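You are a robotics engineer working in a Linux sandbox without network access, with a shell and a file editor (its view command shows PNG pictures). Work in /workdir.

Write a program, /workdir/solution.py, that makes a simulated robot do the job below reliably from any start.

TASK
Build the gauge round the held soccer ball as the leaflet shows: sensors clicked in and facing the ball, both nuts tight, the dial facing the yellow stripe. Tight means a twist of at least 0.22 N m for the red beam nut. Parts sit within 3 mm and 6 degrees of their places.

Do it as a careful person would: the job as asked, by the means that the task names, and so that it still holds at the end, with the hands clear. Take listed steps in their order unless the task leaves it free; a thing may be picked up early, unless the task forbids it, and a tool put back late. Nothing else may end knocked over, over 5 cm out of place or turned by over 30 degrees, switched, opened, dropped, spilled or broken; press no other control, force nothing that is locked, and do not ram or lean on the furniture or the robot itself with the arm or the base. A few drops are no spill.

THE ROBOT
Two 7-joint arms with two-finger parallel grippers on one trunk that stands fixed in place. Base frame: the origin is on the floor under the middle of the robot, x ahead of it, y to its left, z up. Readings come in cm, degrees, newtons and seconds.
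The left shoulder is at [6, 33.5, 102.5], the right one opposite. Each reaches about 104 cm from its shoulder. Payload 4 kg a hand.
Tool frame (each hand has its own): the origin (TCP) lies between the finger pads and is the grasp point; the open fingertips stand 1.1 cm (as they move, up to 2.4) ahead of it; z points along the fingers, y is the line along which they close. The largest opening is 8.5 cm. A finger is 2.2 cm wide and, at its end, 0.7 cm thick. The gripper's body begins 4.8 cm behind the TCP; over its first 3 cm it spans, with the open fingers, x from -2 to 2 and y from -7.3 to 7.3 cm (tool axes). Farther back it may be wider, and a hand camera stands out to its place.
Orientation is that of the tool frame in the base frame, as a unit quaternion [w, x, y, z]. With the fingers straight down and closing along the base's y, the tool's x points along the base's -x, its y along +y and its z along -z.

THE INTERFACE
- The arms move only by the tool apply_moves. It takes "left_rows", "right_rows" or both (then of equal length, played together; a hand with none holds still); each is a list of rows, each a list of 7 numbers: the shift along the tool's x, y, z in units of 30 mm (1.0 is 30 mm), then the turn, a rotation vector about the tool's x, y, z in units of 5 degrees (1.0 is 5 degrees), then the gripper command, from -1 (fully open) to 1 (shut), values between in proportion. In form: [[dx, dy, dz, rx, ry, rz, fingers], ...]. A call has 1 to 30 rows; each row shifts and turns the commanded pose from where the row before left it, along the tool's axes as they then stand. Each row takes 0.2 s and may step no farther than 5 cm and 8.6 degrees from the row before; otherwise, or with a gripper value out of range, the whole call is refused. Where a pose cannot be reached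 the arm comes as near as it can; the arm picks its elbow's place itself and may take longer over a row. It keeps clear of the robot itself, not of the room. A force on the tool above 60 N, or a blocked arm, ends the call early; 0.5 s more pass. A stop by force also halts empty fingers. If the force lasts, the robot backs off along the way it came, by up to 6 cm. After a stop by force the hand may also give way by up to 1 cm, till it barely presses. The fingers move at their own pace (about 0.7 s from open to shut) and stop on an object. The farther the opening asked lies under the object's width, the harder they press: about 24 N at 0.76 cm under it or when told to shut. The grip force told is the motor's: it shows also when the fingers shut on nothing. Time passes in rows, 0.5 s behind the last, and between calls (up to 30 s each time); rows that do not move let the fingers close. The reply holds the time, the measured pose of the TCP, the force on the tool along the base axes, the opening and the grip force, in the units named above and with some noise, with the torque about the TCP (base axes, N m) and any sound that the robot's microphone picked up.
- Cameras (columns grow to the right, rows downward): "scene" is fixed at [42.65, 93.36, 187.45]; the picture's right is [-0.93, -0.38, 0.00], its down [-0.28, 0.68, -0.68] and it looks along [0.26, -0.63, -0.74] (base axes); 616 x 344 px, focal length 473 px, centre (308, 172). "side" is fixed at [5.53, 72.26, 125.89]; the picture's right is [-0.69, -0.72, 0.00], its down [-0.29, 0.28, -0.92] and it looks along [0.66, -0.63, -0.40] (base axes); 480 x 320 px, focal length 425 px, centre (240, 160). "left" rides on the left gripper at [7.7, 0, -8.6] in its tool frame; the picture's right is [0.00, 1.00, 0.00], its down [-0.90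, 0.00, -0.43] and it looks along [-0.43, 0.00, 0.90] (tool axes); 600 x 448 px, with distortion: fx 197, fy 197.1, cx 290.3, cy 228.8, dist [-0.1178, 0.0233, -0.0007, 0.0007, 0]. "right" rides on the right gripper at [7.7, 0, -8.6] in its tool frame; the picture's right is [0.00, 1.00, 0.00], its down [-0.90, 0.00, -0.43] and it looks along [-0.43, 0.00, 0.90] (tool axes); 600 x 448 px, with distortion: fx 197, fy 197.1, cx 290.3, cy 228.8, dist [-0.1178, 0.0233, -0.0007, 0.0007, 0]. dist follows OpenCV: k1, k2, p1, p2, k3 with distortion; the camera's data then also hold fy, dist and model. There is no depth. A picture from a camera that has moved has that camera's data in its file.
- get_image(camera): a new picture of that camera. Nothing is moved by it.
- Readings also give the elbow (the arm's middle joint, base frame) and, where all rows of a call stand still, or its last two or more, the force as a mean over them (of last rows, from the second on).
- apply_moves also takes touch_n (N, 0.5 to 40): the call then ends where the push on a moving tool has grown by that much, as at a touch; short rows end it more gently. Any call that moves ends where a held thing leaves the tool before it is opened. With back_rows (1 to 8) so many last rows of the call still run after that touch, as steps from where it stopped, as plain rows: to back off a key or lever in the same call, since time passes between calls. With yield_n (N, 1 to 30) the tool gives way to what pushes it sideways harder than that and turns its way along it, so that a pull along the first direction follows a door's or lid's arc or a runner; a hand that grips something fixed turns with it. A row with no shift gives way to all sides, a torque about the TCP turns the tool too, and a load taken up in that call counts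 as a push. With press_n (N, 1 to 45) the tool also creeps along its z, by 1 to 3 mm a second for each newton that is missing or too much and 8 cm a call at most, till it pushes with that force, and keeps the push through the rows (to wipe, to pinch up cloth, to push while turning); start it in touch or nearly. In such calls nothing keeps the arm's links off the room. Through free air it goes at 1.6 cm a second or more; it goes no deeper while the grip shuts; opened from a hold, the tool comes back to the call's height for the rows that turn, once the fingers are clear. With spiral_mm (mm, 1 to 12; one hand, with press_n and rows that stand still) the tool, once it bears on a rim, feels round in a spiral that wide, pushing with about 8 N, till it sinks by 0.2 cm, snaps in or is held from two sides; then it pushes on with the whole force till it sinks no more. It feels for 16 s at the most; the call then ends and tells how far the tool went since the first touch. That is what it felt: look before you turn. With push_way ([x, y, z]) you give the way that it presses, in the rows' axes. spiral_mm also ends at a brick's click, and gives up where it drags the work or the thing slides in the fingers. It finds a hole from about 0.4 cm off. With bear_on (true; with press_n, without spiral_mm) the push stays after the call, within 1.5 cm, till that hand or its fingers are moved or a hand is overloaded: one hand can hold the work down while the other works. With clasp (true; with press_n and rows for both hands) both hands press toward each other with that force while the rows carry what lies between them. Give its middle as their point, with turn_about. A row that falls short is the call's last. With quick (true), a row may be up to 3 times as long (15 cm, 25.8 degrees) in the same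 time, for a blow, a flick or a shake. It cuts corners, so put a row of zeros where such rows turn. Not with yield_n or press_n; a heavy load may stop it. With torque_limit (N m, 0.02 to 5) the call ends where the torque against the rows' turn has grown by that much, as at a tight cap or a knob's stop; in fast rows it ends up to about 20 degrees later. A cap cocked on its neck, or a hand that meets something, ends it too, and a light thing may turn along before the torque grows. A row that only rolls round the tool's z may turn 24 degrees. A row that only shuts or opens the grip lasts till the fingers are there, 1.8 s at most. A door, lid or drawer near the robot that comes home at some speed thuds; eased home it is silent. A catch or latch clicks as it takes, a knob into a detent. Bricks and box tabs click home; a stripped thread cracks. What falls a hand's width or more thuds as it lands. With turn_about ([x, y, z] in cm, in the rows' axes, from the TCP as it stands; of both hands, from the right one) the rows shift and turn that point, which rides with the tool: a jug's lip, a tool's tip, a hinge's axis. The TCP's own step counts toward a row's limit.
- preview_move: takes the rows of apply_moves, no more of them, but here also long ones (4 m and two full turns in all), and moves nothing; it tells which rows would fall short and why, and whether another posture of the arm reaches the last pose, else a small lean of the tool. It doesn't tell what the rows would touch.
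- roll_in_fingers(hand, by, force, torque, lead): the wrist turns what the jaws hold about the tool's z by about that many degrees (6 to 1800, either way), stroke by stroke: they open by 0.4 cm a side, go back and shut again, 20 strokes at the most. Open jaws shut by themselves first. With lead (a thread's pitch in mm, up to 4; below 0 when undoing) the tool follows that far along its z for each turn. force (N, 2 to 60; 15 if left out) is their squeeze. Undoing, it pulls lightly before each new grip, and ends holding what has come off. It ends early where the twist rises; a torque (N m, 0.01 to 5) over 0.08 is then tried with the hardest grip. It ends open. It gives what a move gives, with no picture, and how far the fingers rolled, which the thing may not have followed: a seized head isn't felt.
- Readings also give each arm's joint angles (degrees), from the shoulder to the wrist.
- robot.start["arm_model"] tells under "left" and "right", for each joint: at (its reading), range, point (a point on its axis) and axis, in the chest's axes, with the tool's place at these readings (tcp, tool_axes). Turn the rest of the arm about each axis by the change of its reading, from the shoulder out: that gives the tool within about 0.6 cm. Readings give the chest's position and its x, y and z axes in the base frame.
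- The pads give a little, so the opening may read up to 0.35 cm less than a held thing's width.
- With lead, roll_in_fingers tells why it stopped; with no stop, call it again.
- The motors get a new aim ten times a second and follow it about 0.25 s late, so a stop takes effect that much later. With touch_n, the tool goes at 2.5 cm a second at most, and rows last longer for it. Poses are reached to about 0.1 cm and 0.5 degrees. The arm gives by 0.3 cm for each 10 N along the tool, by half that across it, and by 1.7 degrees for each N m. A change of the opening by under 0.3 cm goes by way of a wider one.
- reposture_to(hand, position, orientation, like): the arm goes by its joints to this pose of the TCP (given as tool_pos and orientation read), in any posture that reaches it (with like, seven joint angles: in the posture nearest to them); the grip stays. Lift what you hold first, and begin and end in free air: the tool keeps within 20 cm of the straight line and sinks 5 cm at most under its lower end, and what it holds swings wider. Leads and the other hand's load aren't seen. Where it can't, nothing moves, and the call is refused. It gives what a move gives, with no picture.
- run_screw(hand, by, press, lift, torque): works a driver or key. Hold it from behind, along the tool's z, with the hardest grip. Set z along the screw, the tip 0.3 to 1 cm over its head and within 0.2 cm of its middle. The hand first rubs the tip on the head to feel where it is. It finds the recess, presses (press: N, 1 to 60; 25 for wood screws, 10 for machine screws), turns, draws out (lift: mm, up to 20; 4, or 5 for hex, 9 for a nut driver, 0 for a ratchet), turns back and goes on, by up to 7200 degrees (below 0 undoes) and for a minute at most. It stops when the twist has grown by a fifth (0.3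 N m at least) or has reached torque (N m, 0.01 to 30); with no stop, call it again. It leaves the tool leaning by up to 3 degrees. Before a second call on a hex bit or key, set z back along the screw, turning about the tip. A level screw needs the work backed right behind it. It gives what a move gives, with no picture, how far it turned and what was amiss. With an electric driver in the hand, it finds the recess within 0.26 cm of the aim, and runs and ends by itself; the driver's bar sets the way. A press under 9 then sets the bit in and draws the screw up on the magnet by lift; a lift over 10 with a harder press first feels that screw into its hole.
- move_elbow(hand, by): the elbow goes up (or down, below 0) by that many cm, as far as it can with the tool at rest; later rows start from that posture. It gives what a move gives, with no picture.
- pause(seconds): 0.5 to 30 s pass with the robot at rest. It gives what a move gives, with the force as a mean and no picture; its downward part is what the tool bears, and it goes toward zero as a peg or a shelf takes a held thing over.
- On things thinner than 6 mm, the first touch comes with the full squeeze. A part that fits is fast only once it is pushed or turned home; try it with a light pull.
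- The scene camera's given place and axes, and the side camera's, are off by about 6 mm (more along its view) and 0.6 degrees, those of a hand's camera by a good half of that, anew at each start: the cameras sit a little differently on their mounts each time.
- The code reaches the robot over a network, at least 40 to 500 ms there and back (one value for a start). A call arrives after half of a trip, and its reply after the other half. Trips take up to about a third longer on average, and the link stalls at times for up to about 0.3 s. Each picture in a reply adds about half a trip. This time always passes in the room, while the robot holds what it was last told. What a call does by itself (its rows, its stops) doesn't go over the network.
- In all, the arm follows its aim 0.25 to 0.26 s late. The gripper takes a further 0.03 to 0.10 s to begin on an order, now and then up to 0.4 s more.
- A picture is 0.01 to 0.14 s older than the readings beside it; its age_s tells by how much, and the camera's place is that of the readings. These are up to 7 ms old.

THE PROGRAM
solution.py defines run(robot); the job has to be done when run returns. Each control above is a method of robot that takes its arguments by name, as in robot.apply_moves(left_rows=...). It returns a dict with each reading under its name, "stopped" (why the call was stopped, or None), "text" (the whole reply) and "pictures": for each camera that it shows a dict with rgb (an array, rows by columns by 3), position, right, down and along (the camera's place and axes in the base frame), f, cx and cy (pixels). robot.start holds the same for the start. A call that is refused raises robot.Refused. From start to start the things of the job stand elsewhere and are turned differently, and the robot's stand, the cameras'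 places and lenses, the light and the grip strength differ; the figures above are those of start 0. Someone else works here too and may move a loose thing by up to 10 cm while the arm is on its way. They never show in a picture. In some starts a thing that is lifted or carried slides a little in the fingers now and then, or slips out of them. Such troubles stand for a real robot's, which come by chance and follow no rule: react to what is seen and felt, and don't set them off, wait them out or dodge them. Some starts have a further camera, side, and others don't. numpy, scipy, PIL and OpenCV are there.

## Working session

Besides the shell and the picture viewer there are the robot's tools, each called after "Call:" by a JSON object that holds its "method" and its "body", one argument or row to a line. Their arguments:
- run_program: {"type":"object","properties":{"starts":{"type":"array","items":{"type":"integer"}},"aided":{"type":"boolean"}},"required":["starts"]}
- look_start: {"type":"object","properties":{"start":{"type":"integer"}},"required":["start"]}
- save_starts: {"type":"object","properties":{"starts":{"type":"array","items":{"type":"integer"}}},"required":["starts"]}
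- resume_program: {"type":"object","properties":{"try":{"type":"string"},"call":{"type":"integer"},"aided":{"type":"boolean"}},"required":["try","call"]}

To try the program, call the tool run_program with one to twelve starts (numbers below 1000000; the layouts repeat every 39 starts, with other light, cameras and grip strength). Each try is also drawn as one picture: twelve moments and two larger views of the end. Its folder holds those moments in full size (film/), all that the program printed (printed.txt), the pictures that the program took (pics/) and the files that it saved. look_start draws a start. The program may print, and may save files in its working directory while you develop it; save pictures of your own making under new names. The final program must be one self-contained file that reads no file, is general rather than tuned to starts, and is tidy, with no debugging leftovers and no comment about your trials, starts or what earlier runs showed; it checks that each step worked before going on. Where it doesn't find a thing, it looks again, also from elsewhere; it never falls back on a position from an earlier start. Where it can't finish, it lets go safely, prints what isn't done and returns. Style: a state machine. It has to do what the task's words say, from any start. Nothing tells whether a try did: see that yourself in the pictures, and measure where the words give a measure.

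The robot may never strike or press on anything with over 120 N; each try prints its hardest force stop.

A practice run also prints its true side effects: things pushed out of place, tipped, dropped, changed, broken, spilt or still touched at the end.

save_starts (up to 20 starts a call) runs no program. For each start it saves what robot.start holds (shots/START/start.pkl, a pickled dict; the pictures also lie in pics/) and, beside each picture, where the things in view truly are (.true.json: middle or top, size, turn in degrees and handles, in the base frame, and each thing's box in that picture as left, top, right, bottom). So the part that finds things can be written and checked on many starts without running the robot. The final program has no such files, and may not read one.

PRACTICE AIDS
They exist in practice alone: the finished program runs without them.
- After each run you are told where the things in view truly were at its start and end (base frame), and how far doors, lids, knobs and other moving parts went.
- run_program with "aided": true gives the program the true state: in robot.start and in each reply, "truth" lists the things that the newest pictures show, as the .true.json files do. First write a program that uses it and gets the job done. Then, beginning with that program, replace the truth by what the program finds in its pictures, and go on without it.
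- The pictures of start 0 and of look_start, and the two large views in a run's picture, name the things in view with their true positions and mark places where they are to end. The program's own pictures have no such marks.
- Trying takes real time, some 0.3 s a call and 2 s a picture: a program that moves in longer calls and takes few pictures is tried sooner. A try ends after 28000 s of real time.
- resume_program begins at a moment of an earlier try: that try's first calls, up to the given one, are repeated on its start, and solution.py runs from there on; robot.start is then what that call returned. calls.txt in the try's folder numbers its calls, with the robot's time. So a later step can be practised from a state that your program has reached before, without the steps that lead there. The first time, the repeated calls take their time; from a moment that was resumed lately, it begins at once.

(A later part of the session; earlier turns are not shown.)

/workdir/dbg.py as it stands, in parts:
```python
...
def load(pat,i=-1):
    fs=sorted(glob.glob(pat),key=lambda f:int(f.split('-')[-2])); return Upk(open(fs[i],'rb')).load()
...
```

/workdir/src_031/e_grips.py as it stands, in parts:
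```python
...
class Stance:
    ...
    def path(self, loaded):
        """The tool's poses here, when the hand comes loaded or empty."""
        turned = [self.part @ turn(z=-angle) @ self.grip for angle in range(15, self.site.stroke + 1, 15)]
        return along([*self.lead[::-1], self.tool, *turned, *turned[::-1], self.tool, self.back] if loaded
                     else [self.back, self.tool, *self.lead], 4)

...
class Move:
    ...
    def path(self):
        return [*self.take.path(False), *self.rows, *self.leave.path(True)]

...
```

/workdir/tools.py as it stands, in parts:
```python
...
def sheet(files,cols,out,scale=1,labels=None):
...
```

Call:
{"method": "run_program", "body": {
  "starts": [110,111,112,113,114,115,116,117,118,119]
}}

```text
start 110: the program ran to its end; ended at 1409 s after 608 calls; force stops 0; side effects: none; picture: runs/031_start110/film.png
truly, at the start (base frame, cm): profile post middle [69.3, 17.7, 75.5], turned -98.0 degrees; square spacer middle [76.2, -37.9, 77.0], turned -80.0 degrees; sensor carrier middle [66.8, -39.9, 75.3], turned -110.0 degrees; profile post middle [77.7, 24.3, 75.5], turned -90.0 degrees; square spacer middle [82.1, -49.0, 77.0], turned -81.0 degrees; sensor carrier middle [66.5, -54.5, 75.3], turned -86.0 degrees; gauge beam middle [75.5, 31.2, 74.8], turned 1.0 degrees; gauge bush middle [60.6, -9.1, 75.2], turned -124.0 degrees; dial gauge middle [57.7, -51.3, 80.4], turned -89.0 degrees; distance sensor middle [57.4, -39.2, 79.3], turned -89.0 degrees; red beam nut middle [60.4, 9.7, 74.9], turned -94.0 degrees; distance sensor middle [57.5, -44.7, 79.3], turned -89.0 degrees; red beam nut middle [59.9, -29.2, 74.9], turned -79.0 degrees; soccer ball middle [71.8, -9.8, 90.1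], turned 150.0 degrees; gauge block middle [57.5, -45.2, 76.1], turned -89.0 degrees
truly, at the end (base frame, cm): profile post middle [71.8, -27.3, 90.5], turned -91.0 degrees; square spacer middle [71.8, -27.3, 83.2], turned -90.0 degrees; sensor carrier middle [71.8, 5.9, 87.5], turned -91.0 degrees; profile post middle [71.8, 7.7, 90.5], turned -91.0 degrees; square spacer middle [71.8, 7.7, 83.2], turned -90.0 degrees; sensor carrier middle [71.8, -25.5, 87.5], turned 89.0 degrees; gauge beam middle [71.8, -9.8, 103.8], turned -90.0 degrees; gauge bush middle [71.8, -9.8, 104.4], turned -121.0 degrees; dial gauge middle [71.8, -9.8, 107.0], turned -90.0 degrees; distance sensor middle [71.8, -23.0, 89.8], turned 90.0 degrees; red beam nut middle [71.8, 7.7, 105.5], turned -92.0 degrees; distance sensor middle [71.7, 3.3, 89.8], turned -92.0 degrees; red beam nut middle [71.8, -27.3, 105.5], turned -158.0 degrees; gauge block middle [57.5, -45.2, 76.1], turned -89.0 degrees
The gauge is built.

start 111: the program ran to its end; ended at 1319 s after 601 calls; force stops 0; side effects: none; picture: runs/031_start111/film.png
truly, at the start (base frame, cm): profile post middle [71.7, 16.3, 75.5], turned -90.0 degrees; square spacer middle [78.1, -37.7, 77.0], turned -93.0 degrees; sensor carrier middle [67.9, -38.1, 75.3], turned -86.0 degrees; profile post middle [68.6, 26.8, 75.5], turned -91.0 degrees; square spacer middle [67.1, -47.1, 77.0], turned -84.0 degrees; sensor carrier middle [73.2, -55.6, 75.3], turned -89.0 degrees; gauge beam middle [77.4, 33.7, 74.8], turned 3.0 degrees; gauge bush middle [59.1, -9.6, 75.2], turned -124.0 degrees; dial gauge middle [59.3, -51.5, 80.4], turned -81.0 degrees; distance sensor middle [57.3, -39.5,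 79.3], turned -81.0 degrees; red beam nut middle [61.7, 9.9, 74.9], turned -86.0 degrees; distance sensor middle [58.2, -45.0, 79.3], turned -81.0 degrees; red beam nut middle [60.5, -30.8, 74.9], turned -98.0 degrees; soccer ball middle [71.8, -9.8, 90.1], turned 150.0 degrees
truly, at the end (base frame, cm): profile post middle [71.8, -27.3, 90.5], turned -90.0 degrees; square spacer middle [71.8, -27.3, 83.2], turned -90.0 degrees; sensor carrier middle [71.8, 5.9, 87.5], turned -91.0 degrees; profile post middle [71.8, 7.7, 90.5], turned -91.0 degrees; square spacer middle [71.8, 7.7, 83.2], turned -90.0 degrees; sensor carrier middle [71.8, -25.5, 87.5], turned 90.0 degrees; gauge beam middle [71.8, -9.7, 103.8], turned -90.0 degrees; gauge bush middle [71.8, -9.7, 104.4], turned -133.0 degrees; dial gauge middle [71.8, -9.7, 107.0], turned -90.0 degrees; distance sensor middle [71.8, -22.9, 89.8], turned 92.0 degrees; red beam nut middle [71.8, 7.7, 105.5], turned -102.0 degrees; distance sensor middle [71.8, 3.3, 89.8], turned -92.0 degrees; red beam nut middle [71.8, -27.3, 105.5], turned 180.0 degrees; gauge block middle [58.3, -45.5, 76.1], turned -81.0 degrees
beam: stopped in row 7 (left hand): the held thing left the tool; the commanded pose is now the measured one
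The gauge is built.

start 112: the program ran to its end; ended at 1480 s after 656 calls; force stops 0; side effects: none; picture: runs/031_start112/film.png
truly, at the start (base frame, cm): profile post middle [68.7, 16.3, 75.5], turned -98.0 degrees; square spacer middle [83.6, -33.6, 77.0], turned -76.0 degrees; sensor carrier middle [67.8, -40.9, 75.3], turned -84.0 degrees; profile post middle [71.9, 24.9, 75.5], turned -88.0 degrees; square spacer middle [76.6, -42.0, 77.0], turned -89.0 degrees; sensor carrier middle [68.5, -54.3, 75.3], turned -65.0 degrees; gauge beam middle [76.8, 31.4, 74.8], turned -3.0 degrees; gauge bush middle [56.0, -9.6, 75.2], turned -79.0 degrees; dial gauge middle [56.7, -51.1, 80.4], turned -88.0 degrees; distance sensor middle [56.3, -39.0, 79.3], turned -88.0 degrees; red beam nut middle [58.3, 9.2, 74.9], turned -90.0 degrees; distance sensor middle [56.5, -44.5, 79.3], turned -88.0 degrees; red beam nut middle [60.9, -31.6, 74.9], turned -76.0 degrees; soccer ball middle [71.8, -9.8, 90.1], turned 150.0 degrees; gauge block middle [56.5, -45.0, 76.1], turned -88.0 degrees
truly, at the end (base frame, cm): profile post middle [71.8, -27.3, 90.5], turned -91.0 degrees; square spacer middle [71.8, 7.7, 83.2], turned -90.0 degrees; sensor carrier middle [71.8, 5.9, 87.5], turned -90.0 degrees; profile post middle [71.8, 7.7, 90.5], turned -90.0 degrees; square spacer middle [71.8, -27.3, 83.2], turned -90.0 degrees; sensor carrier middle [71.8, -25.5, 87.5], turned 89.0 degrees; gauge beam middle [71.8, -9.8, 103.8], turned -90.0 degrees; gauge bush middle [71.8, -9.8, 104.4], turned -40.0 degrees; dial gauge middle [71.8, -9.7, 107.0], turned -91.0 degrees; distance sensor middle [71.8, 3.3, 89.8], turned -90.0 degrees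; red beam nut middle [71.9, -27.3, 105.5], turned -51.0 degrees; distance sensor middle [71.8, -22.9, 89.8], turned 89.0 degrees; red beam nut middle [71.9, 7.6, 105.5], turned -130.0 degrees; gauge block middle [56.4, -45.0, 76.1], turned -88.0 degrees
right carrier: stopped in row 14 (right hand): the held thing left the tool; the commanded pose is now the measured one
right nut: stopped in row 22 (right hand): the held thing left the tool; the commanded pose is now the measured one
right nut: it lies otherwise than planned for
The gauge is built.

start 113: the program ran to its end; ended at 1613 s after 646 calls; force stops 0; side effects: none; picture: runs/031_start113/film.png
truly, at the start (base frame, cm): profile post middle [75.5, 16.8, 75.5], turned -79.0 degrees; square spacer middle [75.1, -36.3, 77.0], turned -93.0 degrees; sensor carrier middle [66.4, -40.3, 75.3], turned -83.0 degrees; profile post middle [74.2, 24.5, 75.5], turned -90.0 degrees; square spacer middle [83.1, -47.4, 77.0], turned -66.0 degrees; sensor carrier middle [72.3, -54.6, 75.3], turned -99.0 degrees; gauge beam middle [72.2, 31.6, 74.8], turned -6.0 degrees; gauge bush middle [59.9, -7.0, 75.2], turned -74.0 degrees; dial gauge middle [58.6, -54.0, 80.4], turned -82.0 degrees; distance sensor middle [57.0, -42.0, 79.3], turned -82.0 degrees; red beam nut middle [56.1, 11.8, 74.9], turned -76.0 degrees; distance sensor middle [57.7, -47.4, 79.3], turned -82.0 degrees; red beam nut middle [61.1, -31.0, 74.9], turned -100.0 degrees; soccer ball middle [71.8, -9.8, 90.1], turned 150.0 degrees; gauge block middle [57.8, -47.9, 76.1], turned -82.0 degrees
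truly, at the end (base frame, cm): profile post middle [71.8, -27.3, 90.5], turned -90.0 degrees; square spacer middle [71.8, 7.7, 83.2], turned -90.0 degrees; sensor carrier middle [71.8, -25.5, 87.5], turned 90.0 degrees; profile post middle [71.8, 7.7, 90.5], turned -90.0 degrees; square spacer middle [71.8, -27.3, 83.2], turned -90.0 degrees; sensor carrier middle [71.8, 5.9, 87.5], turned -90.0 degrees; gauge beam middle [71.8, -9.8, 103.8], turned -90.0 degrees; gauge bush middle [71.8, -9.8, 104.4], turned -72.0 degrees; dial gauge middle [71.8, -9.8, 107.0], turned -91.0 degrees; distance sensor middle [71.8, 3.3, 89.8], turned -91.0 degrees; red beam nut middle [71.8, 7.7, 105.5], turned -161.0 degrees; distance sensor middle [71.8, -22.9, 89.8], turned 92.0 degrees; red beam nut middle [71.8, -27.3, 105.5], turned -131.0 degrees; gauge block middle [57.8, -48.0, 76.1], turned -83.0 degrees
left carrier: it is not between the fingers
right sensor: stopped in row 15 (right hand): the held thing left the tool; the commanded pose is now the measured one
beam: stopped in row 18 (left hand): the held thing left the tool; the commanded pose is now the measured one
The gauge is built.

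start 114: the program ran to its end; ended at 1382 s after 606 calls; force stops 0; side effects: none; picture: runs/031_start114/film.png
truly, at the start (base frame, cm): profile post middle [69.0, 17.5, 75.5], turned -84.0 degrees; square spacer middle [82.3, -33.3, 77.0], turned -102.0 degrees; sensor carrier middle [67.7, -38.5, 75.3], turned -88.0 degrees; profile post middle [68.6, 26.2, 75.5], turned -86.0 degrees; square spacer middle [82.1, -46.4, 77.0], turned -70.0 degrees; sensor carrier middle [66.3, -53.2, 75.3], turned -91.0 degrees; gauge beam middle [74.8, 35.7, 74.8], turned 10.0 degrees; gauge bush middle [61.8, -8.8, 75.2], turned -122.0 degrees; dial gauge middle [56.8, -50.5, 80.4], turned -91.0 degrees; distance sensor middle [57.0, -38.4, 79.3], turned -91.0 degrees; red beam nut middle [59.4, 10.4, 74.9], turned -89.0 degrees; distance sensor middle [56.9, -43.9, 79.3], turned -91.0 degrees; red beam nut middle [61.5, -30.0, 74.9], turned -105.0 degrees; soccer ball middle [71.8, -9.8, 90.1], turned 150.0 degrees; gauge block middle [56.9, -44.4, 76.1], turned -91.0 degrees
truly, at the end (base frame, cm): profile post middle [71.8, -27.3, 90.5], turned -90.0 degrees; square spacer middle [71.8, 7.7, 83.2], turned -90.0 degrees; sensor carrier middle [71.8, 5.9, 87.5], turned -90.0 degrees; profile post middle [71.8, 7.7, 90.5], turned -90.0 degrees; square spacer middle [71.8, -27.3, 83.2], turned -90.0 degrees; sensor carrier middle [71.9, -25.5, 87.5], turned 90.0 degrees; gauge beam middle [71.8, -9.7, 103.8], turned -90.0 degrees; gauge bush middle [71.8, -9.7, 104.4], turned -123.0 degrees; dial gauge middle [71.8, -9.7, 107.0], turned -90.0 degrees; distance sensor middle [71.9, -22.9, 89.8], turned 92.0 degrees; red beam nut middle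 [71.8, 7.7, 105.5], turned -118.0 degrees; distance sensor middle [71.8, 3.3, 89.8], turned -92.0 degrees; red beam nut middle [71.8, -27.3, 105.5], turned -140.0 degrees; gauge block middle [56.9, -44.4, 76.1], turned -91.0 degrees
right nut: stopped in row 11 (right hand): the held thing left the tool; the commanded pose is now the measured one
The gauge is built.

start 115: the program ran to its end; ended at 1413 s after 603 calls; force stops 0; side effects: none; picture: runs/031_start115/film.png
truly, at the start (base frame, cm): profile post middle [72.1, 18.3, 75.5], turned -97.0 degrees; square spacer middle [80.4, -38.9, 77.0], turned -86.0 degrees; sensor carrier middle [63.8, -39.0, 75.3], turned -91.0 degrees; profile post middle [71.3, 25.0, 75.5], turned -91.0 degrees; square spacer middle [85.5, -46.0, 77.0], turned -83.0 degrees; sensor carrier middle [66.5, -52.0, 75.3], turned -74.0 degrees; gauge beam middle [77.0, 34.7, 74.8], turned -7.0 degrees; gauge bush middle [55.5, -5.8, 75.2], turned -62.0 degrees; dial gauge middle [55.8, -48.0, 80.4], turned -91.0 degrees; distance sensor middle [56.0, -35.9, 79.3], turned -91.0 degrees; red beam nut middle [59.7, 10.8, 74.9], turned -109.0 degrees; distance sensor middle [55.9, -41.4, 79.3], turned -91.0 degrees; red beam nut middle [60.2, -28.9, 74.9], turned -89.0 degrees; soccer ball middle [71.8, -9.8, 90.1], turned 150.0 degrees; gauge block middle [55.9, -41.9, 76.1], turned -91.0 degrees
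truly, at the end (base frame, cm): profile post middle [71.8, -27.3, 90.5], turned -91.0 degrees; square spacer middle [71.8, -27.3, 83.2], turned -90.0 degrees; sensor carrier middle [71.8, 5.9, 87.5], turned -91.0 degrees; profile post middle [71.8, 7.7, 90.5], turned -91.0 degrees; square spacer middle [71.8, 7.7, 83.2], turned -90.0 degrees; sensor carrier middle [71.8, -25.5, 87.5], turned 89.0 degrees; gauge beam middle [71.7, -9.8, 103.8], turned -90.0 degrees; gauge bush middle [71.8, -9.8, 104.4], turned -66.0 degrees; dial gauge middle [71.8, -9.7, 107.0], turned -90.0 degrees; distance sensor middle [71.8, -23.0, 89.8], turned 92.0 degrees; red beam nut middle [71.8, -27.3, 105.5], turned -160.0 degrees; distance sensor middle [71.8, 3.3, 89.8], turned -92.0 degrees; red beam nut middle [71.8, 7.7, 105.5], turned 171.0 degrees; gauge block middle [61.2, -36.9, 76.1], turned -52.0 degrees
right nut: stopped in row 13 (right hand): the held thing left the tool; the commanded pose is now the measured one
left nut: it lies otherwise than planned for
dial: it has left the fingers
The gauge is built.

start 116: the program ran to its end; ended at 2320 s after 1060 calls; force stops 0; side effects: none; picture: runs/031_start116/film.png
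truly, at the start (base frame, cm): profile post middle [78.1, 17.7, 75.5], turned -99.0 degrees; square spacer middle [74.3, -39.4, 77.0], turned -97.0 degrees; sensor carrier middle [66.6, -40.0, 75.3], turned -91.0 degrees; profile post middle [71.7, 25.3, 75.5], turned -89.0 degrees; square spacer middle [67.8, -49.4, 77.0], turned -103.0 degrees; sensor carrier middle [77.4, -55.0, 75.3], turned -109.0 degrees; gauge beam middle [77.0, 34.7, 74.8], turned 2.0 degrees; gauge bush middle [61.9, -0.5, 75.2], turned -114.0 degrees; dial gauge middle [56.3, -49.5, 80.4], turned -95.0 degrees; distance sensor middle [57.4, -37.5, 79.3], turned -95.0 degrees; red beam nut middle [57.4, 12.3, 74.9], turned -111.0 degrees; distance sensor middle [56.9, -43.0, 79.3], turned -95.0 degrees; red beam nut middle [60.0, -29.0, 74.9], turned -83.0 degrees; soccer ball middle [71.8, -9.8, 90.1], turned 150.0 degrees; gauge block middle [56.9, -43.5, 76.1], turned -95.0 degrees
truly, at the end (base frame, cm): profile post middle [71.8, 7.7, 90.5], turned -91.0 degrees; square spacer middle [71.8, -27.3, 83.2], turned -90.0 degrees; sensor carrier middle [71.8, 5.9, 87.5], turned -91.0 degrees; profile post middle [71.8, -27.3, 90.5], turned -90.0 degrees; square spacer middle [71.8, 7.7, 83.2], turned -90.0 degrees; sensor carrier middle [71.8, -25.5, 87.5], turned 90.0 degrees; gauge beam middle [71.8, -9.8, 103.8], turned -90.0 degrees; gauge bush middle [71.8, -9.8, 104.4], turned -104.0 degrees; dial gauge middle [73.2, -8.3, 107.2], turned -110.0 degrees; distance sensor middle [71.8, -22.9, 89.8], turned 90.0 degrees; red beam nut middle [71.8, 7.7, 105.5], turned -138.0 degrees; distance sensor middle [71.7, 3.3, 89.8], turned -92.0 degrees; red beam nut middle [71.8, -27.3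, 105.5], turned -10.0 degrees; gauge block middle [56.4, -43.4, 76.1], turned -101.0 degrees
left carrier: stopped in row 9 (right hand): the held thing left the tool; the commanded pose is now the measured one
left carrier: stopped in row 7 (left hand): the held thing left the tool; the commanded pose is now the measured one
right sensor: stopped in row 3 (right hand): the held thing left the tool; the commanded pose is now the measured one
left sensor: the hand met something over the place
right nut: something has been moved
dial: it is not to be seen from the front
dial: it does not go into its place
dial: it does not go into its place
dial: it is not to be seen where it was left
dial: it does not sit as it should
dial: the fingers did not close on it
dial: it is not to be seen where it was left
dial: the fingers did not close on it
dial: something has been moved
Not done: dial

start 117: the program ran to its end; ended at 1632 s after 677 calls; force stops 0; side effects: none; picture: runs/031_start117/film.png
truly, at the start (base frame, cm): profile post middle [73.0, 17.1, 75.5], turned -82.0 degrees; square spacer middle [83.0, -36.9, 77.0], turned -119.0 degrees; sensor carrier middle [68.0, -40.7, 75.3], turned -87.0 degrees; profile post middle [69.0, 26.9, 75.5], turned -89.0 degrees; square spacer middle [81.5, -43.5, 77.0], turned -100.0 degrees; sensor carrier middle [70.0, -55.1, 75.3], turned -115.0 degrees; gauge beam middle [72.7, 34.2, 74.8], turned 4.0 degrees; gauge bush middle [58.8, -3.8, 75.2], turned -112.0 degrees; dial gauge middle [57.2, -49.9, 80.4], turned -94.0 degrees; distance sensor middle [58.1, -37.8, 79.3], turned -94.0 degrees; red beam nut middle [54.3, 12.2, 74.9], turned -88.0 degrees; distance sensor middle [57.7, -43.3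, 79.3], turned -94.0 degrees; red beam nut middle [55.6, -29.2, 74.9], turned -75.0 degrees; soccer ball middle [71.8, -9.8, 90.1], turned 150.0 degrees
truly, at the end (base frame, cm): profile post middle [71.8, -27.3, 90.5], turned -90.0 degrees; sensor carrier middle [71.8, -25.5, 87.5], turned 90.0 degrees; profile post middle [71.8, 7.7, 90.5], turned -90.0 degrees; square spacer middle [71.8, -27.3, 83.2], turned -90.0 degrees; sensor carrier middle [71.8, 5.9, 87.5], turned -90.0 degrees; gauge beam middle [71.8, -9.8, 103.8], turned -90.0 degrees; gauge bush middle [71.7, -9.8, 104.4], turned -108.0 degrees; dial gauge middle [71.7, -9.8, 107.0], turned -91.0 degrees; distance sensor middle [71.8, -22.9, 89.8], turned 91.0 degrees; red beam nut middle [71.8, 7.7, 105.5], turned 26.0 degrees; distance sensor middle [71.8, 3.3, 89.8], turned -92.0 degrees; red beam nut middle [71.8, -27.3, 105.5], turned -122.0 degrees; gauge block middle [57.7, -43.8, 76.1], turned -94.0 degrees
right post: stopped in row 10 (left hand): the held thing left the tool; the commanded pose is now the measured one
left carrier: stopped in row 9 (left hand): the held thing left the tool; the commanded pose is now the measured one
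left carrier: stopped in row 12 (left hand): the held thing left the tool; the commanded pose is now the measured one
left nut: stopped in row 15 (left hand): the held thing left the tool; the commanded pose is now the measured one
left nut: it lies otherwise than planned for
The gauge is built.

start 118: the program ran to its end; ended at 1502 s after 693 calls; force stops 0; side effects: none; picture: runs/031_start118/film.png
truly, at the start (base frame, cm): profile post middle [71.8, 17.3, 75.5], turned -83.0 degrees; square spacer middle [84.4, -35.1, 77.0], turned -103.0 degrees; sensor carrier middle [64.2, -37.4, 75.3], turned -90.0 degrees; profile post middle [70.9, 23.9, 75.5], turned -90.0 degrees; square spacer middle [70.2, -41.5, 77.0], turned -92.0 degrees; sensor carrier middle [69.1, -54.5, 75.3], turned -102.0 degrees; gauge beam middle [75.9, 30.3, 74.8], turned -2.0 degrees; gauge bush middle [55.4, -8.0, 75.2], turned -106.0 degrees; dial gauge middle [56.5, -49.3, 80.4], turned -93.0 degrees; distance sensor middle [57.0, -37.2, 79.3], turned -93.0 degrees; red beam nut middle [58.7, 10.1, 74.9], turned -84.0 degrees; distance sensor middle [56.8, -42.7, 79.3], turned -93.0 degrees; red beam nut middle [58.5, -29.2, 74.9], turned -73.0 degrees; soccer ball middle [71.8, -9.8, 90.1], turned 150.0 degrees; gauge block middle [56.7, -43.2, 76.1], turned -93.0 degrees
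truly, at the end (base frame, cm): profile post middle [71.8, -27.3, 90.5], turned -90.0 degrees; square spacer middle [71.8, 7.7, 83.2], turned 0.0 degrees; sensor carrier middle [71.8, 5.9, 87.5], turned -91.0 degrees; profile post middle [71.8, 7.7, 90.5], turned -91.0 degrees; square spacer middle [71.8, -27.3, 83.2], turned -90.0 degrees; sensor carrier middle [71.8, -25.5, 87.5], turned 90.0 degrees; gauge beam middle [71.8, -9.8, 103.8], turned -90.0 degrees; gauge bush middle [71.8, -9.8, 104.4], turned -89.0 degrees; dial gauge middle [71.8, -9.8, 107.0], turned -90.0 degrees; distance sensor middle [71.8, -22.9, 89.8], turned 91.0 degrees; red beam nut middle [71.8, 7.7, 105.5], turned -114.0 degrees; distance sensor middle [71.7, 3.3, 89.8], turned -92.0 degrees; red beam nut middle [71.8, -27.3, 105.5], turned 5.0 degrees; gauge block middle [56.7, -43.2, 76.1], turned -93.0 degrees
left spacer: it is not between the fingers
The gauge is built.

start 119: the program ran to its end; ended at 1695 s after 697 calls; force stops 0; side effects: none; picture: runs/031_start119/film.png
truly, at the start (base frame, cm): profile post middle [74.0, 16.6, 75.5], turned -100.0 degrees; square spacer middle [87.7, -32.2, 77.0], turned -96.0 degrees; sensor carrier middle [68.0, -38.5, 75.3], turned -84.0 degrees; profile post middle [69.6, 25.9, 75.5], turned -95.0 degrees; square spacer middle [86.1, -40.3, 77.0], turned -113.0 degrees; sensor carrier middle [74.4, -54.1, 75.3], turned -80.0 degrees; gauge beam middle [72.0, 35.8, 74.8], turned -3.0 degrees; gauge bush middle [59.4, 3.1, 75.2], turned -105.0 degrees; dial gauge middle [56.3, -54.8, 80.4], turned -94.0 degrees; distance sensor middle [57.0, -42.7, 79.3], turned -94.0 degrees; red beam nut middle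 [58.3, 9.2, 74.9], turned -90.0 degrees; distance sensor middle [56.7, -48.2, 79.3], turned -94.0 degrees; red beam nut middle [58.0, -32.0, 74.9], turned -126.0 degrees; soccer ball middle [71.8, -9.8, 90.1], turned 150.0 degrees; gauge block middle [56.6, -48.7, 76.1], turned -94.0 degrees
truly, at the end (base frame, cm): profile post middle [71.8, -27.3, 90.5], turned -90.0 degrees; square spacer middle [71.8, 7.7, 83.2], turned -90.0 degrees; sensor carrier middle [71.8, 5.9, 87.5], turned -91.0 degrees; profile post middle [71.8, 7.7, 90.5], turned -91.0 degrees; square spacer middle [71.8, -27.3, 83.2], turned -90.0 degrees; sensor carrier middle [71.8, -25.5, 87.5], turned 90.0 degrees; gauge beam middle [71.8, -9.7, 103.8], turned -90.0 degrees; gauge bush middle [71.8, -9.7, 104.4], turned -105.0 degrees; dial gauge middle [71.8, -9.7, 107.0], turned -90.0 degrees; distance sensor middle [71.8, -22.9, 89.8], turned 91.0 degrees; red beam nut middle [71.8, 7.7, 105.5], turned -111.0 degrees; distance sensor middle [71.8, 3.3, 89.8], turned -93.0 degrees; red beam nut middle [71.8, -27.3, 105.5], turned 155.0 degrees; gauge block middle [56.6, -48.6, 76.1], turned -94.0 degrees
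The gauge is built.
```

```bash
cd /workdir; ls runs/031_start115; tail -42 runs/031_start115/calls.txt | cut -c1-200; ls runs/031_start115/pics | grep png | tail -22 | tr '\n' ' '; ls runs/031_start115/film
```

```text
calls.txt
film
film.png
pics
printed.txt
solution.py
562 1343.0 s get_image
563 1347.3 s apply_moves
564 1347.4 s get_image
565 1349.2 s apply_moves
566 1351.2 s apply_moves
567 1352.9 s apply_moves
568 1357.4 s apply_moves
569 1358.4 s apply_moves
570 1359.8 s apply_moves
571 1360.0 s preview_move
572 1361.4 s apply_moves
573 1361.7 s get_image
574 1361.8 s preview_move
575 1363.3 s apply_moves
576 1363.3 s get_image
577 1369.8 s preview_move
578 1372.0 s apply_moves
579 1373.5 s apply_moves
580 1376.4 s reposture_to
581 1379.3 s reposture_to
582 1381.8 s reposture_to
583 1384.3 s reposture_to
584 1384.4 s preview_move
585 1386.0 s apply_moves
586 1386.1 s get_image
587 1390.3 s apply_moves
588 1390.4 s get_image
589 1392.2 s apply_moves
590 1395.1 s apply_moves
591 1395.2 s get_image
592 1396.3 s apply_moves
593 1397.1 s apply_moves
594 1397.9 s apply_moves
595 1403.8 s apply_moves
596 1404.8 s apply_moves
597 1406.2 s apply_moves
598 1406.3 s get_image
599 1406.7 s preview_move
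600 1408.9 s apply_moves
601 1409.0 s get_image
602 1409.3 s preview_move
603 1413.1 s apply_moves
469_right.png 475_right.png 477_right.png 483_right.png 488_right.png 503_left.png 505_left.png 510_left.png 587_left.png 591_left.png 593_left.png 597_left.png 604_left.png 616_right.png 618_right.png 628_right.png 631_right.png 641_left.png 643_left.png 646_left.png 653_left.png 656_left.png 00_0s.png
01_40s.png
02_103s.png
03_156s.png
04_226s.png
05_344s.png
06_433s.png
07_593s.png
08_823s.png
09_1043s.png
10_1217s.png
11_1413s.png
```

View /workdir/runs/031_start115/film.png

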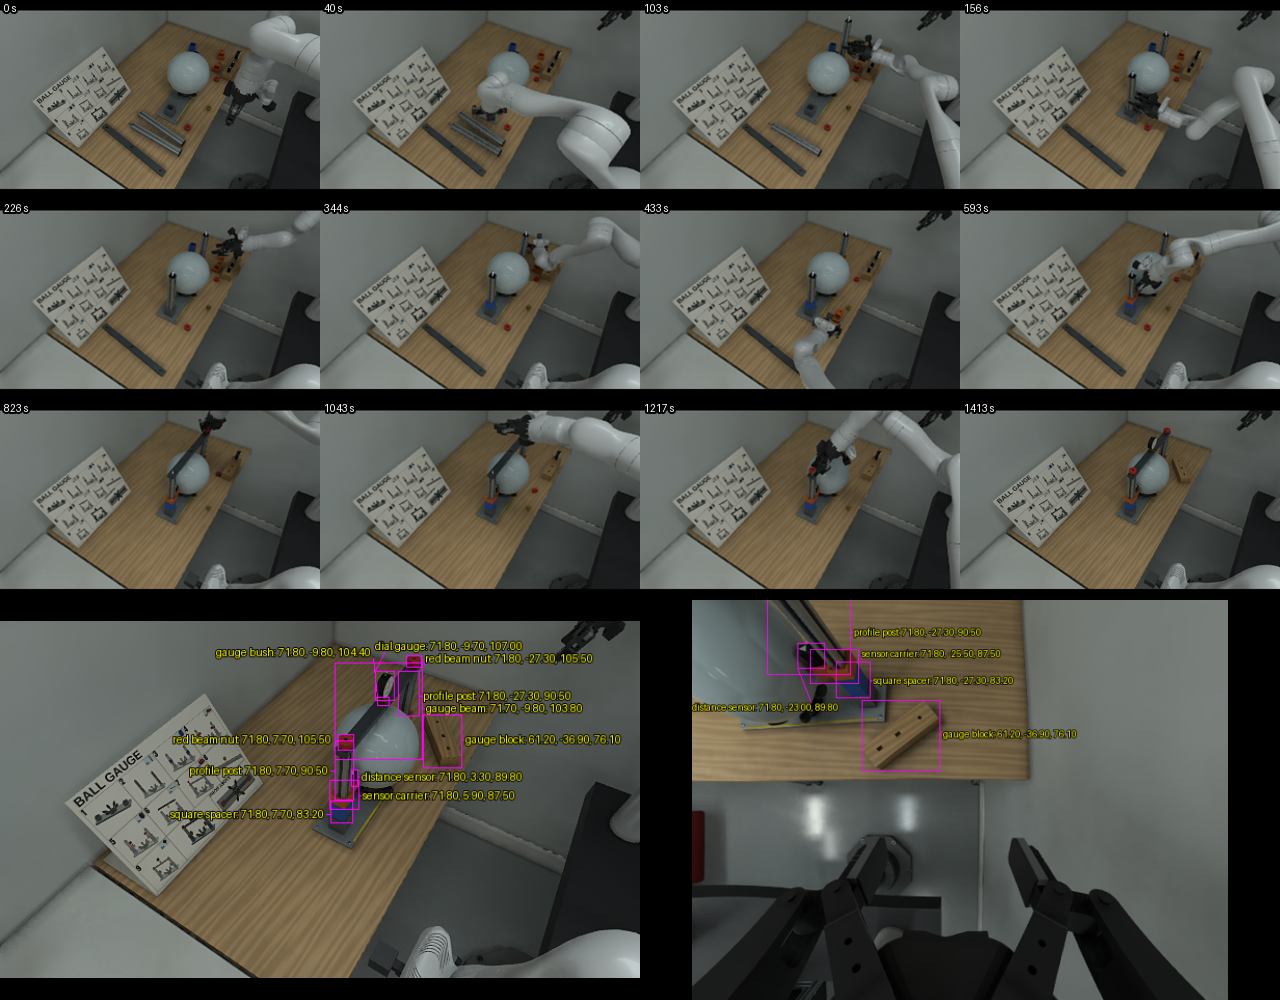

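Call:
{"method": "save_starts", "body": {
  "starts": [110,111,112,113,114,115,116,117,118,119]
}}

```text
shots/110: start.pkl, pics/000_scene.true.json, pics/000_right.true.json, pics/000_left.true.json, pics/000_side.true.json
shots/111: start.pkl, pics/000_scene.true.json, pics/000_right.true.json, pics/000_left.true.json, pics/000_side.true.json
shots/112: start.pkl, pics/000_scene.true.json, pics/000_right.true.json, pics/000_left.true.json, pics/000_side.true.json
shots/113: start.pkl, pics/000_scene.true.json, pics/000_right.true.json, pics/000_left.true.json, pics/000_side.true.json
shots/114: start.pkl, pics/000_scene.true.json, pics/000_right.true.json, pics/000_left.true.json, pics/000_side.true.json
shots/115: start.pkl, pics/000_scene.true.json, pics/000_right.true.json, pics/000_left.true.json, pics/000_side.true.json
shots/116: start.pkl, pics/000_scene.true.json, pics/000_right.true.json, pics/000_left.true.json, pics/000_side.true.json
shots/117: start.pkl, pics/000_scene.true.json, pics/000_right.true.json, pics/000_left.true.json, pics/000_side.true.json
shots/118: start.pkl, pics/000_scene.true.json, pics/000_right.true.json, pics/000_left.true.json, pics/000_side.true.json
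shots/119: start.pkl, pics/000_scene.true.json, pics/000_right.true.json, pics/000_left.true.json, pics/000_side.true.json
```

```bash
cd /workdir; cat > pv.py <<'E'
# pv.py out run cols width n...   (negative n: last n)
import sys,glob,cv2,os,json,numpy as np,tools
out,run,cols,w=sys.argv[1:5]; fs={int(os.path.basename(f).split('_')[0]):f for f in glob.glob(f'runs/{run}/pics/*.png')}
ns=[]
for a in sys.argv[5:]:
    if ':' in a: x,y=map(int,a.split(':')); ns+=[n for n in sorted(fs) if x<=n<=y]
    elif int(a)<0: ns+=sorted(fs)[int(a):]
    else: ns.append(int(a))
w=int(w); ims=[cv2.resize(cv2.imread(fs[n])[...,::-1],(w,w*448//600),interpolation=cv2.INTER_AREA) for n in ns]
ims=[(255*(i/255)**0.75).astype(np.uint8) for i in ims]
tools.sheet(ims,int(cols),out,labels=['%d %s %s'%(n,fs[n][-9:-4].strip('_')[0],np.round(json.load(open(fs[n][:-3]+'json'))['position']).astype(int)) for n in ns])
E
python3 pv.py o.png 031_start115 3 420 616:646; ls runs/031_start116/pics | grep png | sort -n | tail -62 | tr '\n' ' ' | sed 's/.png//g; s/_right/r/g; s/_left/l/g'
```

```text
774r 786l 789l 800r 802r 807r 809r 812r 817r 832l 834l 840l 841l 844l 878l 884l 917l 927l 929l 935l 940l 948r 950r 955r 956r 959r 960r 963r 964r 967r 976r 980r 983r 988r 990r 993r 998r 1002r 1004r 1007r 1012r 1022r 1024r 1030r 1040r 1046l 1049l 1053l 1055l 1063l 1066l 1076r 1078r 1081r 1088r 1094l 1097l 1103r 1105r 1113r 1116r 1122l 
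```

View /workdir/o.png

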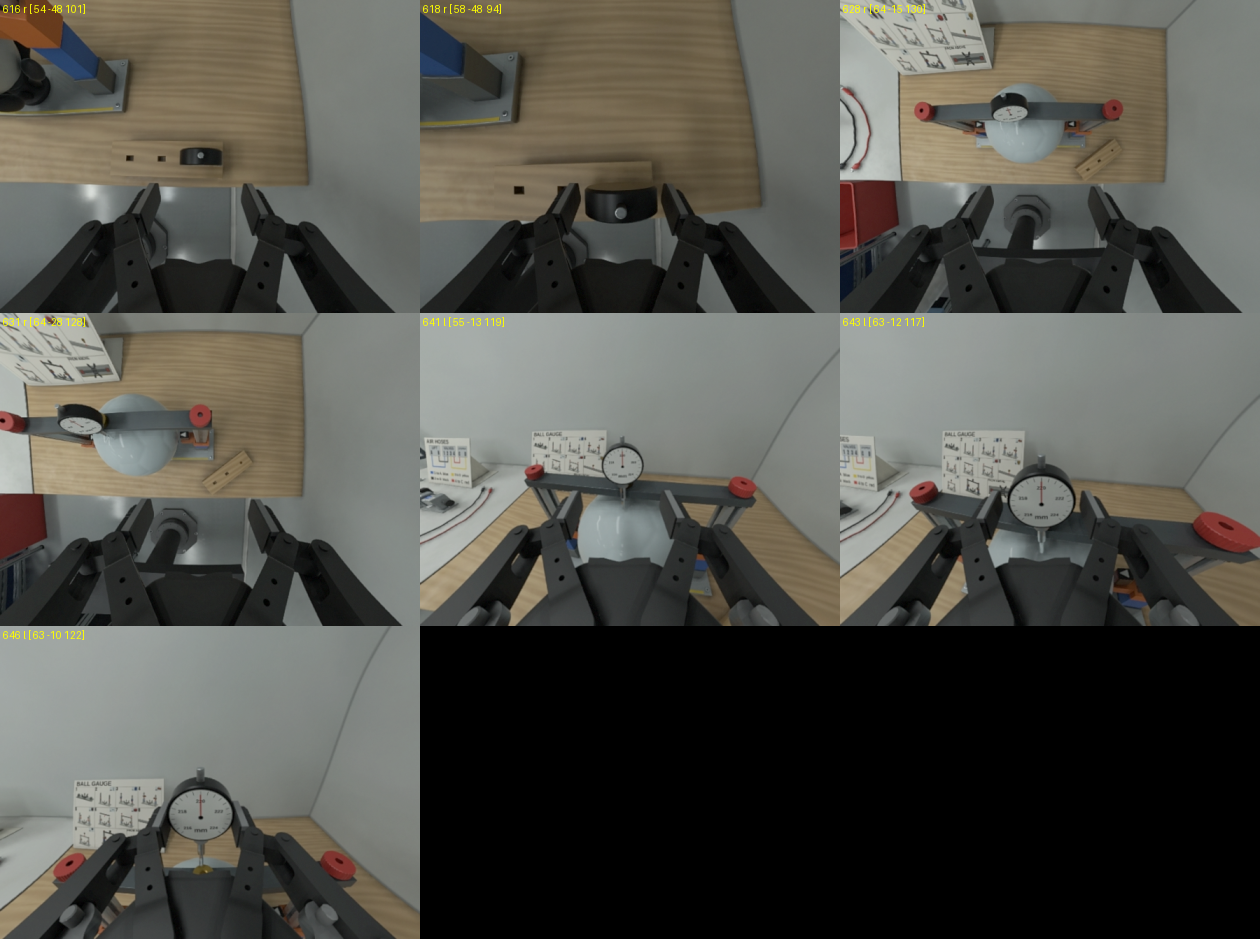

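```bash
cd /workdir; python3 pv.py o.png 031_start116 4 320 948:1012; python3 - <<'E'
import cv2,numpy as np,tools
ims=[]
for n,h,(x,y) in ((628,'right',(245,160)),(631,'right',(120,160)),(641,'left',(290,250)),(643,'left',(288,310))):
    im=cv2.imread(f'runs/031_start115/pics/{n}_{h}.png')[...,::-1]; ims.append(cv2.resize((255*(im[y-55:y+55,x-55:x+55]/255)**.6).astype(np.uint8),(320,320),interpolation=cv2.INTER_CUBIC))
tools.sheet(ims,4,'o2.png')
E
sed -n '560,574p' runs/031_start115/calls.txt | tr '\n' ';'; cat runs/031_start115/pics/618_right.json | head -c 900
```

```text
560 1341.8 s apply_moves;561 1342.8 s apply_moves;562 1343.0 s get_image;563 1347.3 s apply_moves;564 1347.4 s get_image;565 1349.2 s apply_moves;566 1351.2 s apply_moves;567 1352.9 s apply_moves;568 1357.4 s apply_moves;569 1358.4 s apply_moves;570 1359.8 s apply_moves;571 1360.0 s preview_move;572 1361.4 s apply_moves;573 1361.7 s get_image;574 1361.8 s preview_move;{"position": [57.57, -47.84, 93.74], "right": [-0.0484, -0.9988, 0.0042], "down": [-0.9956, 0.0479, -0.0808], "along": [0.0805, -0.0082, -0.9967], "f": 197.0, "cx": 290.3, "cy": 228.8, "fy": 197.1, "dist": [-0.1178, 0.0233, -0.0007, 0.0007, 0], "model": "radial", "age_s": 0.033}
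```

View /workdir/o2.png

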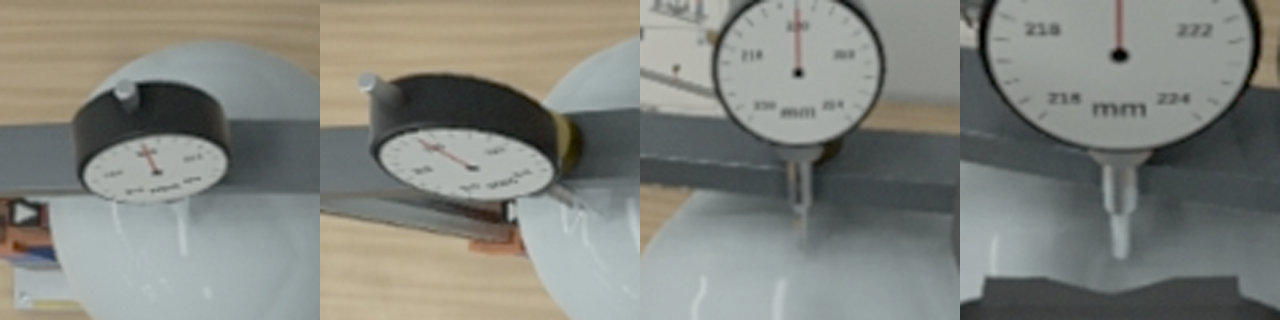

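View /workdir/o.png

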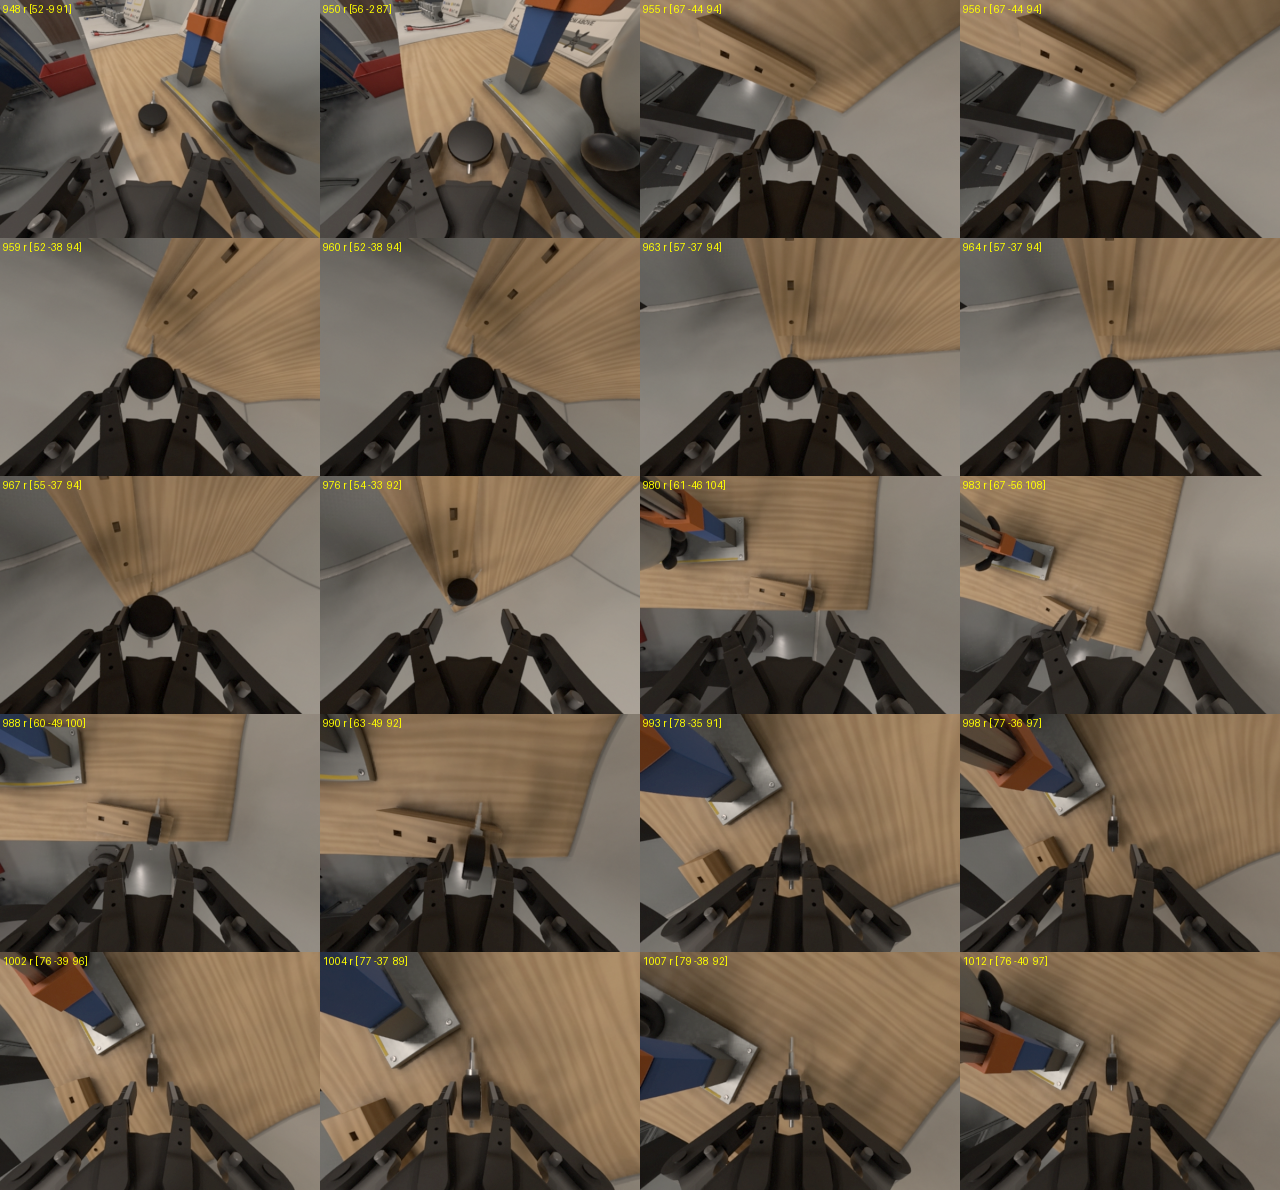

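```bash
cd /workdir; python3 pv.py o.png 031_start116 5 256 1022:1122; ls runs/031_start116/pics | grep png | sort -n | head -150 | tr '\n' ' ' | sed 's/.png//g; s/_right/r/g; s/_left/l/g'
```

```text
000l 000r 000_scene 000_side 004r 007r 011l 016r 023r 030r 035r 039r 043l 046l 050l 053l 057l 064l 066l 073l 082l 093l 096l 101l 109l 124r 127r 130r 141r 151r 153r 159r 178r 185r 187r 192r 197r 216r 218r 223r 229r 237r 239r 243r 280r 285r 287r 294r 297r 301r 303r 309r 310r 323r 328r 336l 338l 344l 348l 352l 354l 359l 365l 369l 371l 375l 384l 397r 399r 409r 412r 416r 418r 424r 438r 447l 449l 453l 458l 463l 465l 468l 473l 481l 484l 488l 490l 493l 507l 511l 513l 519l 526l 539r 543r 546r 550r 552r 556r 620r 627l 629l 632l 722l 729r 731r 735r 745r 752r 754r 760r 771r 774r 786l 789l 800r 802r 807r 809r 812r 817r 832l 834l 840l 841l 844l 878l 884l 917l 927l 929l 935l 940l 948r 950r 955r 956r 959r 960r 963r 964r 967r 976r 980r 983r 988r 990r 993r 998r 1002r 
```

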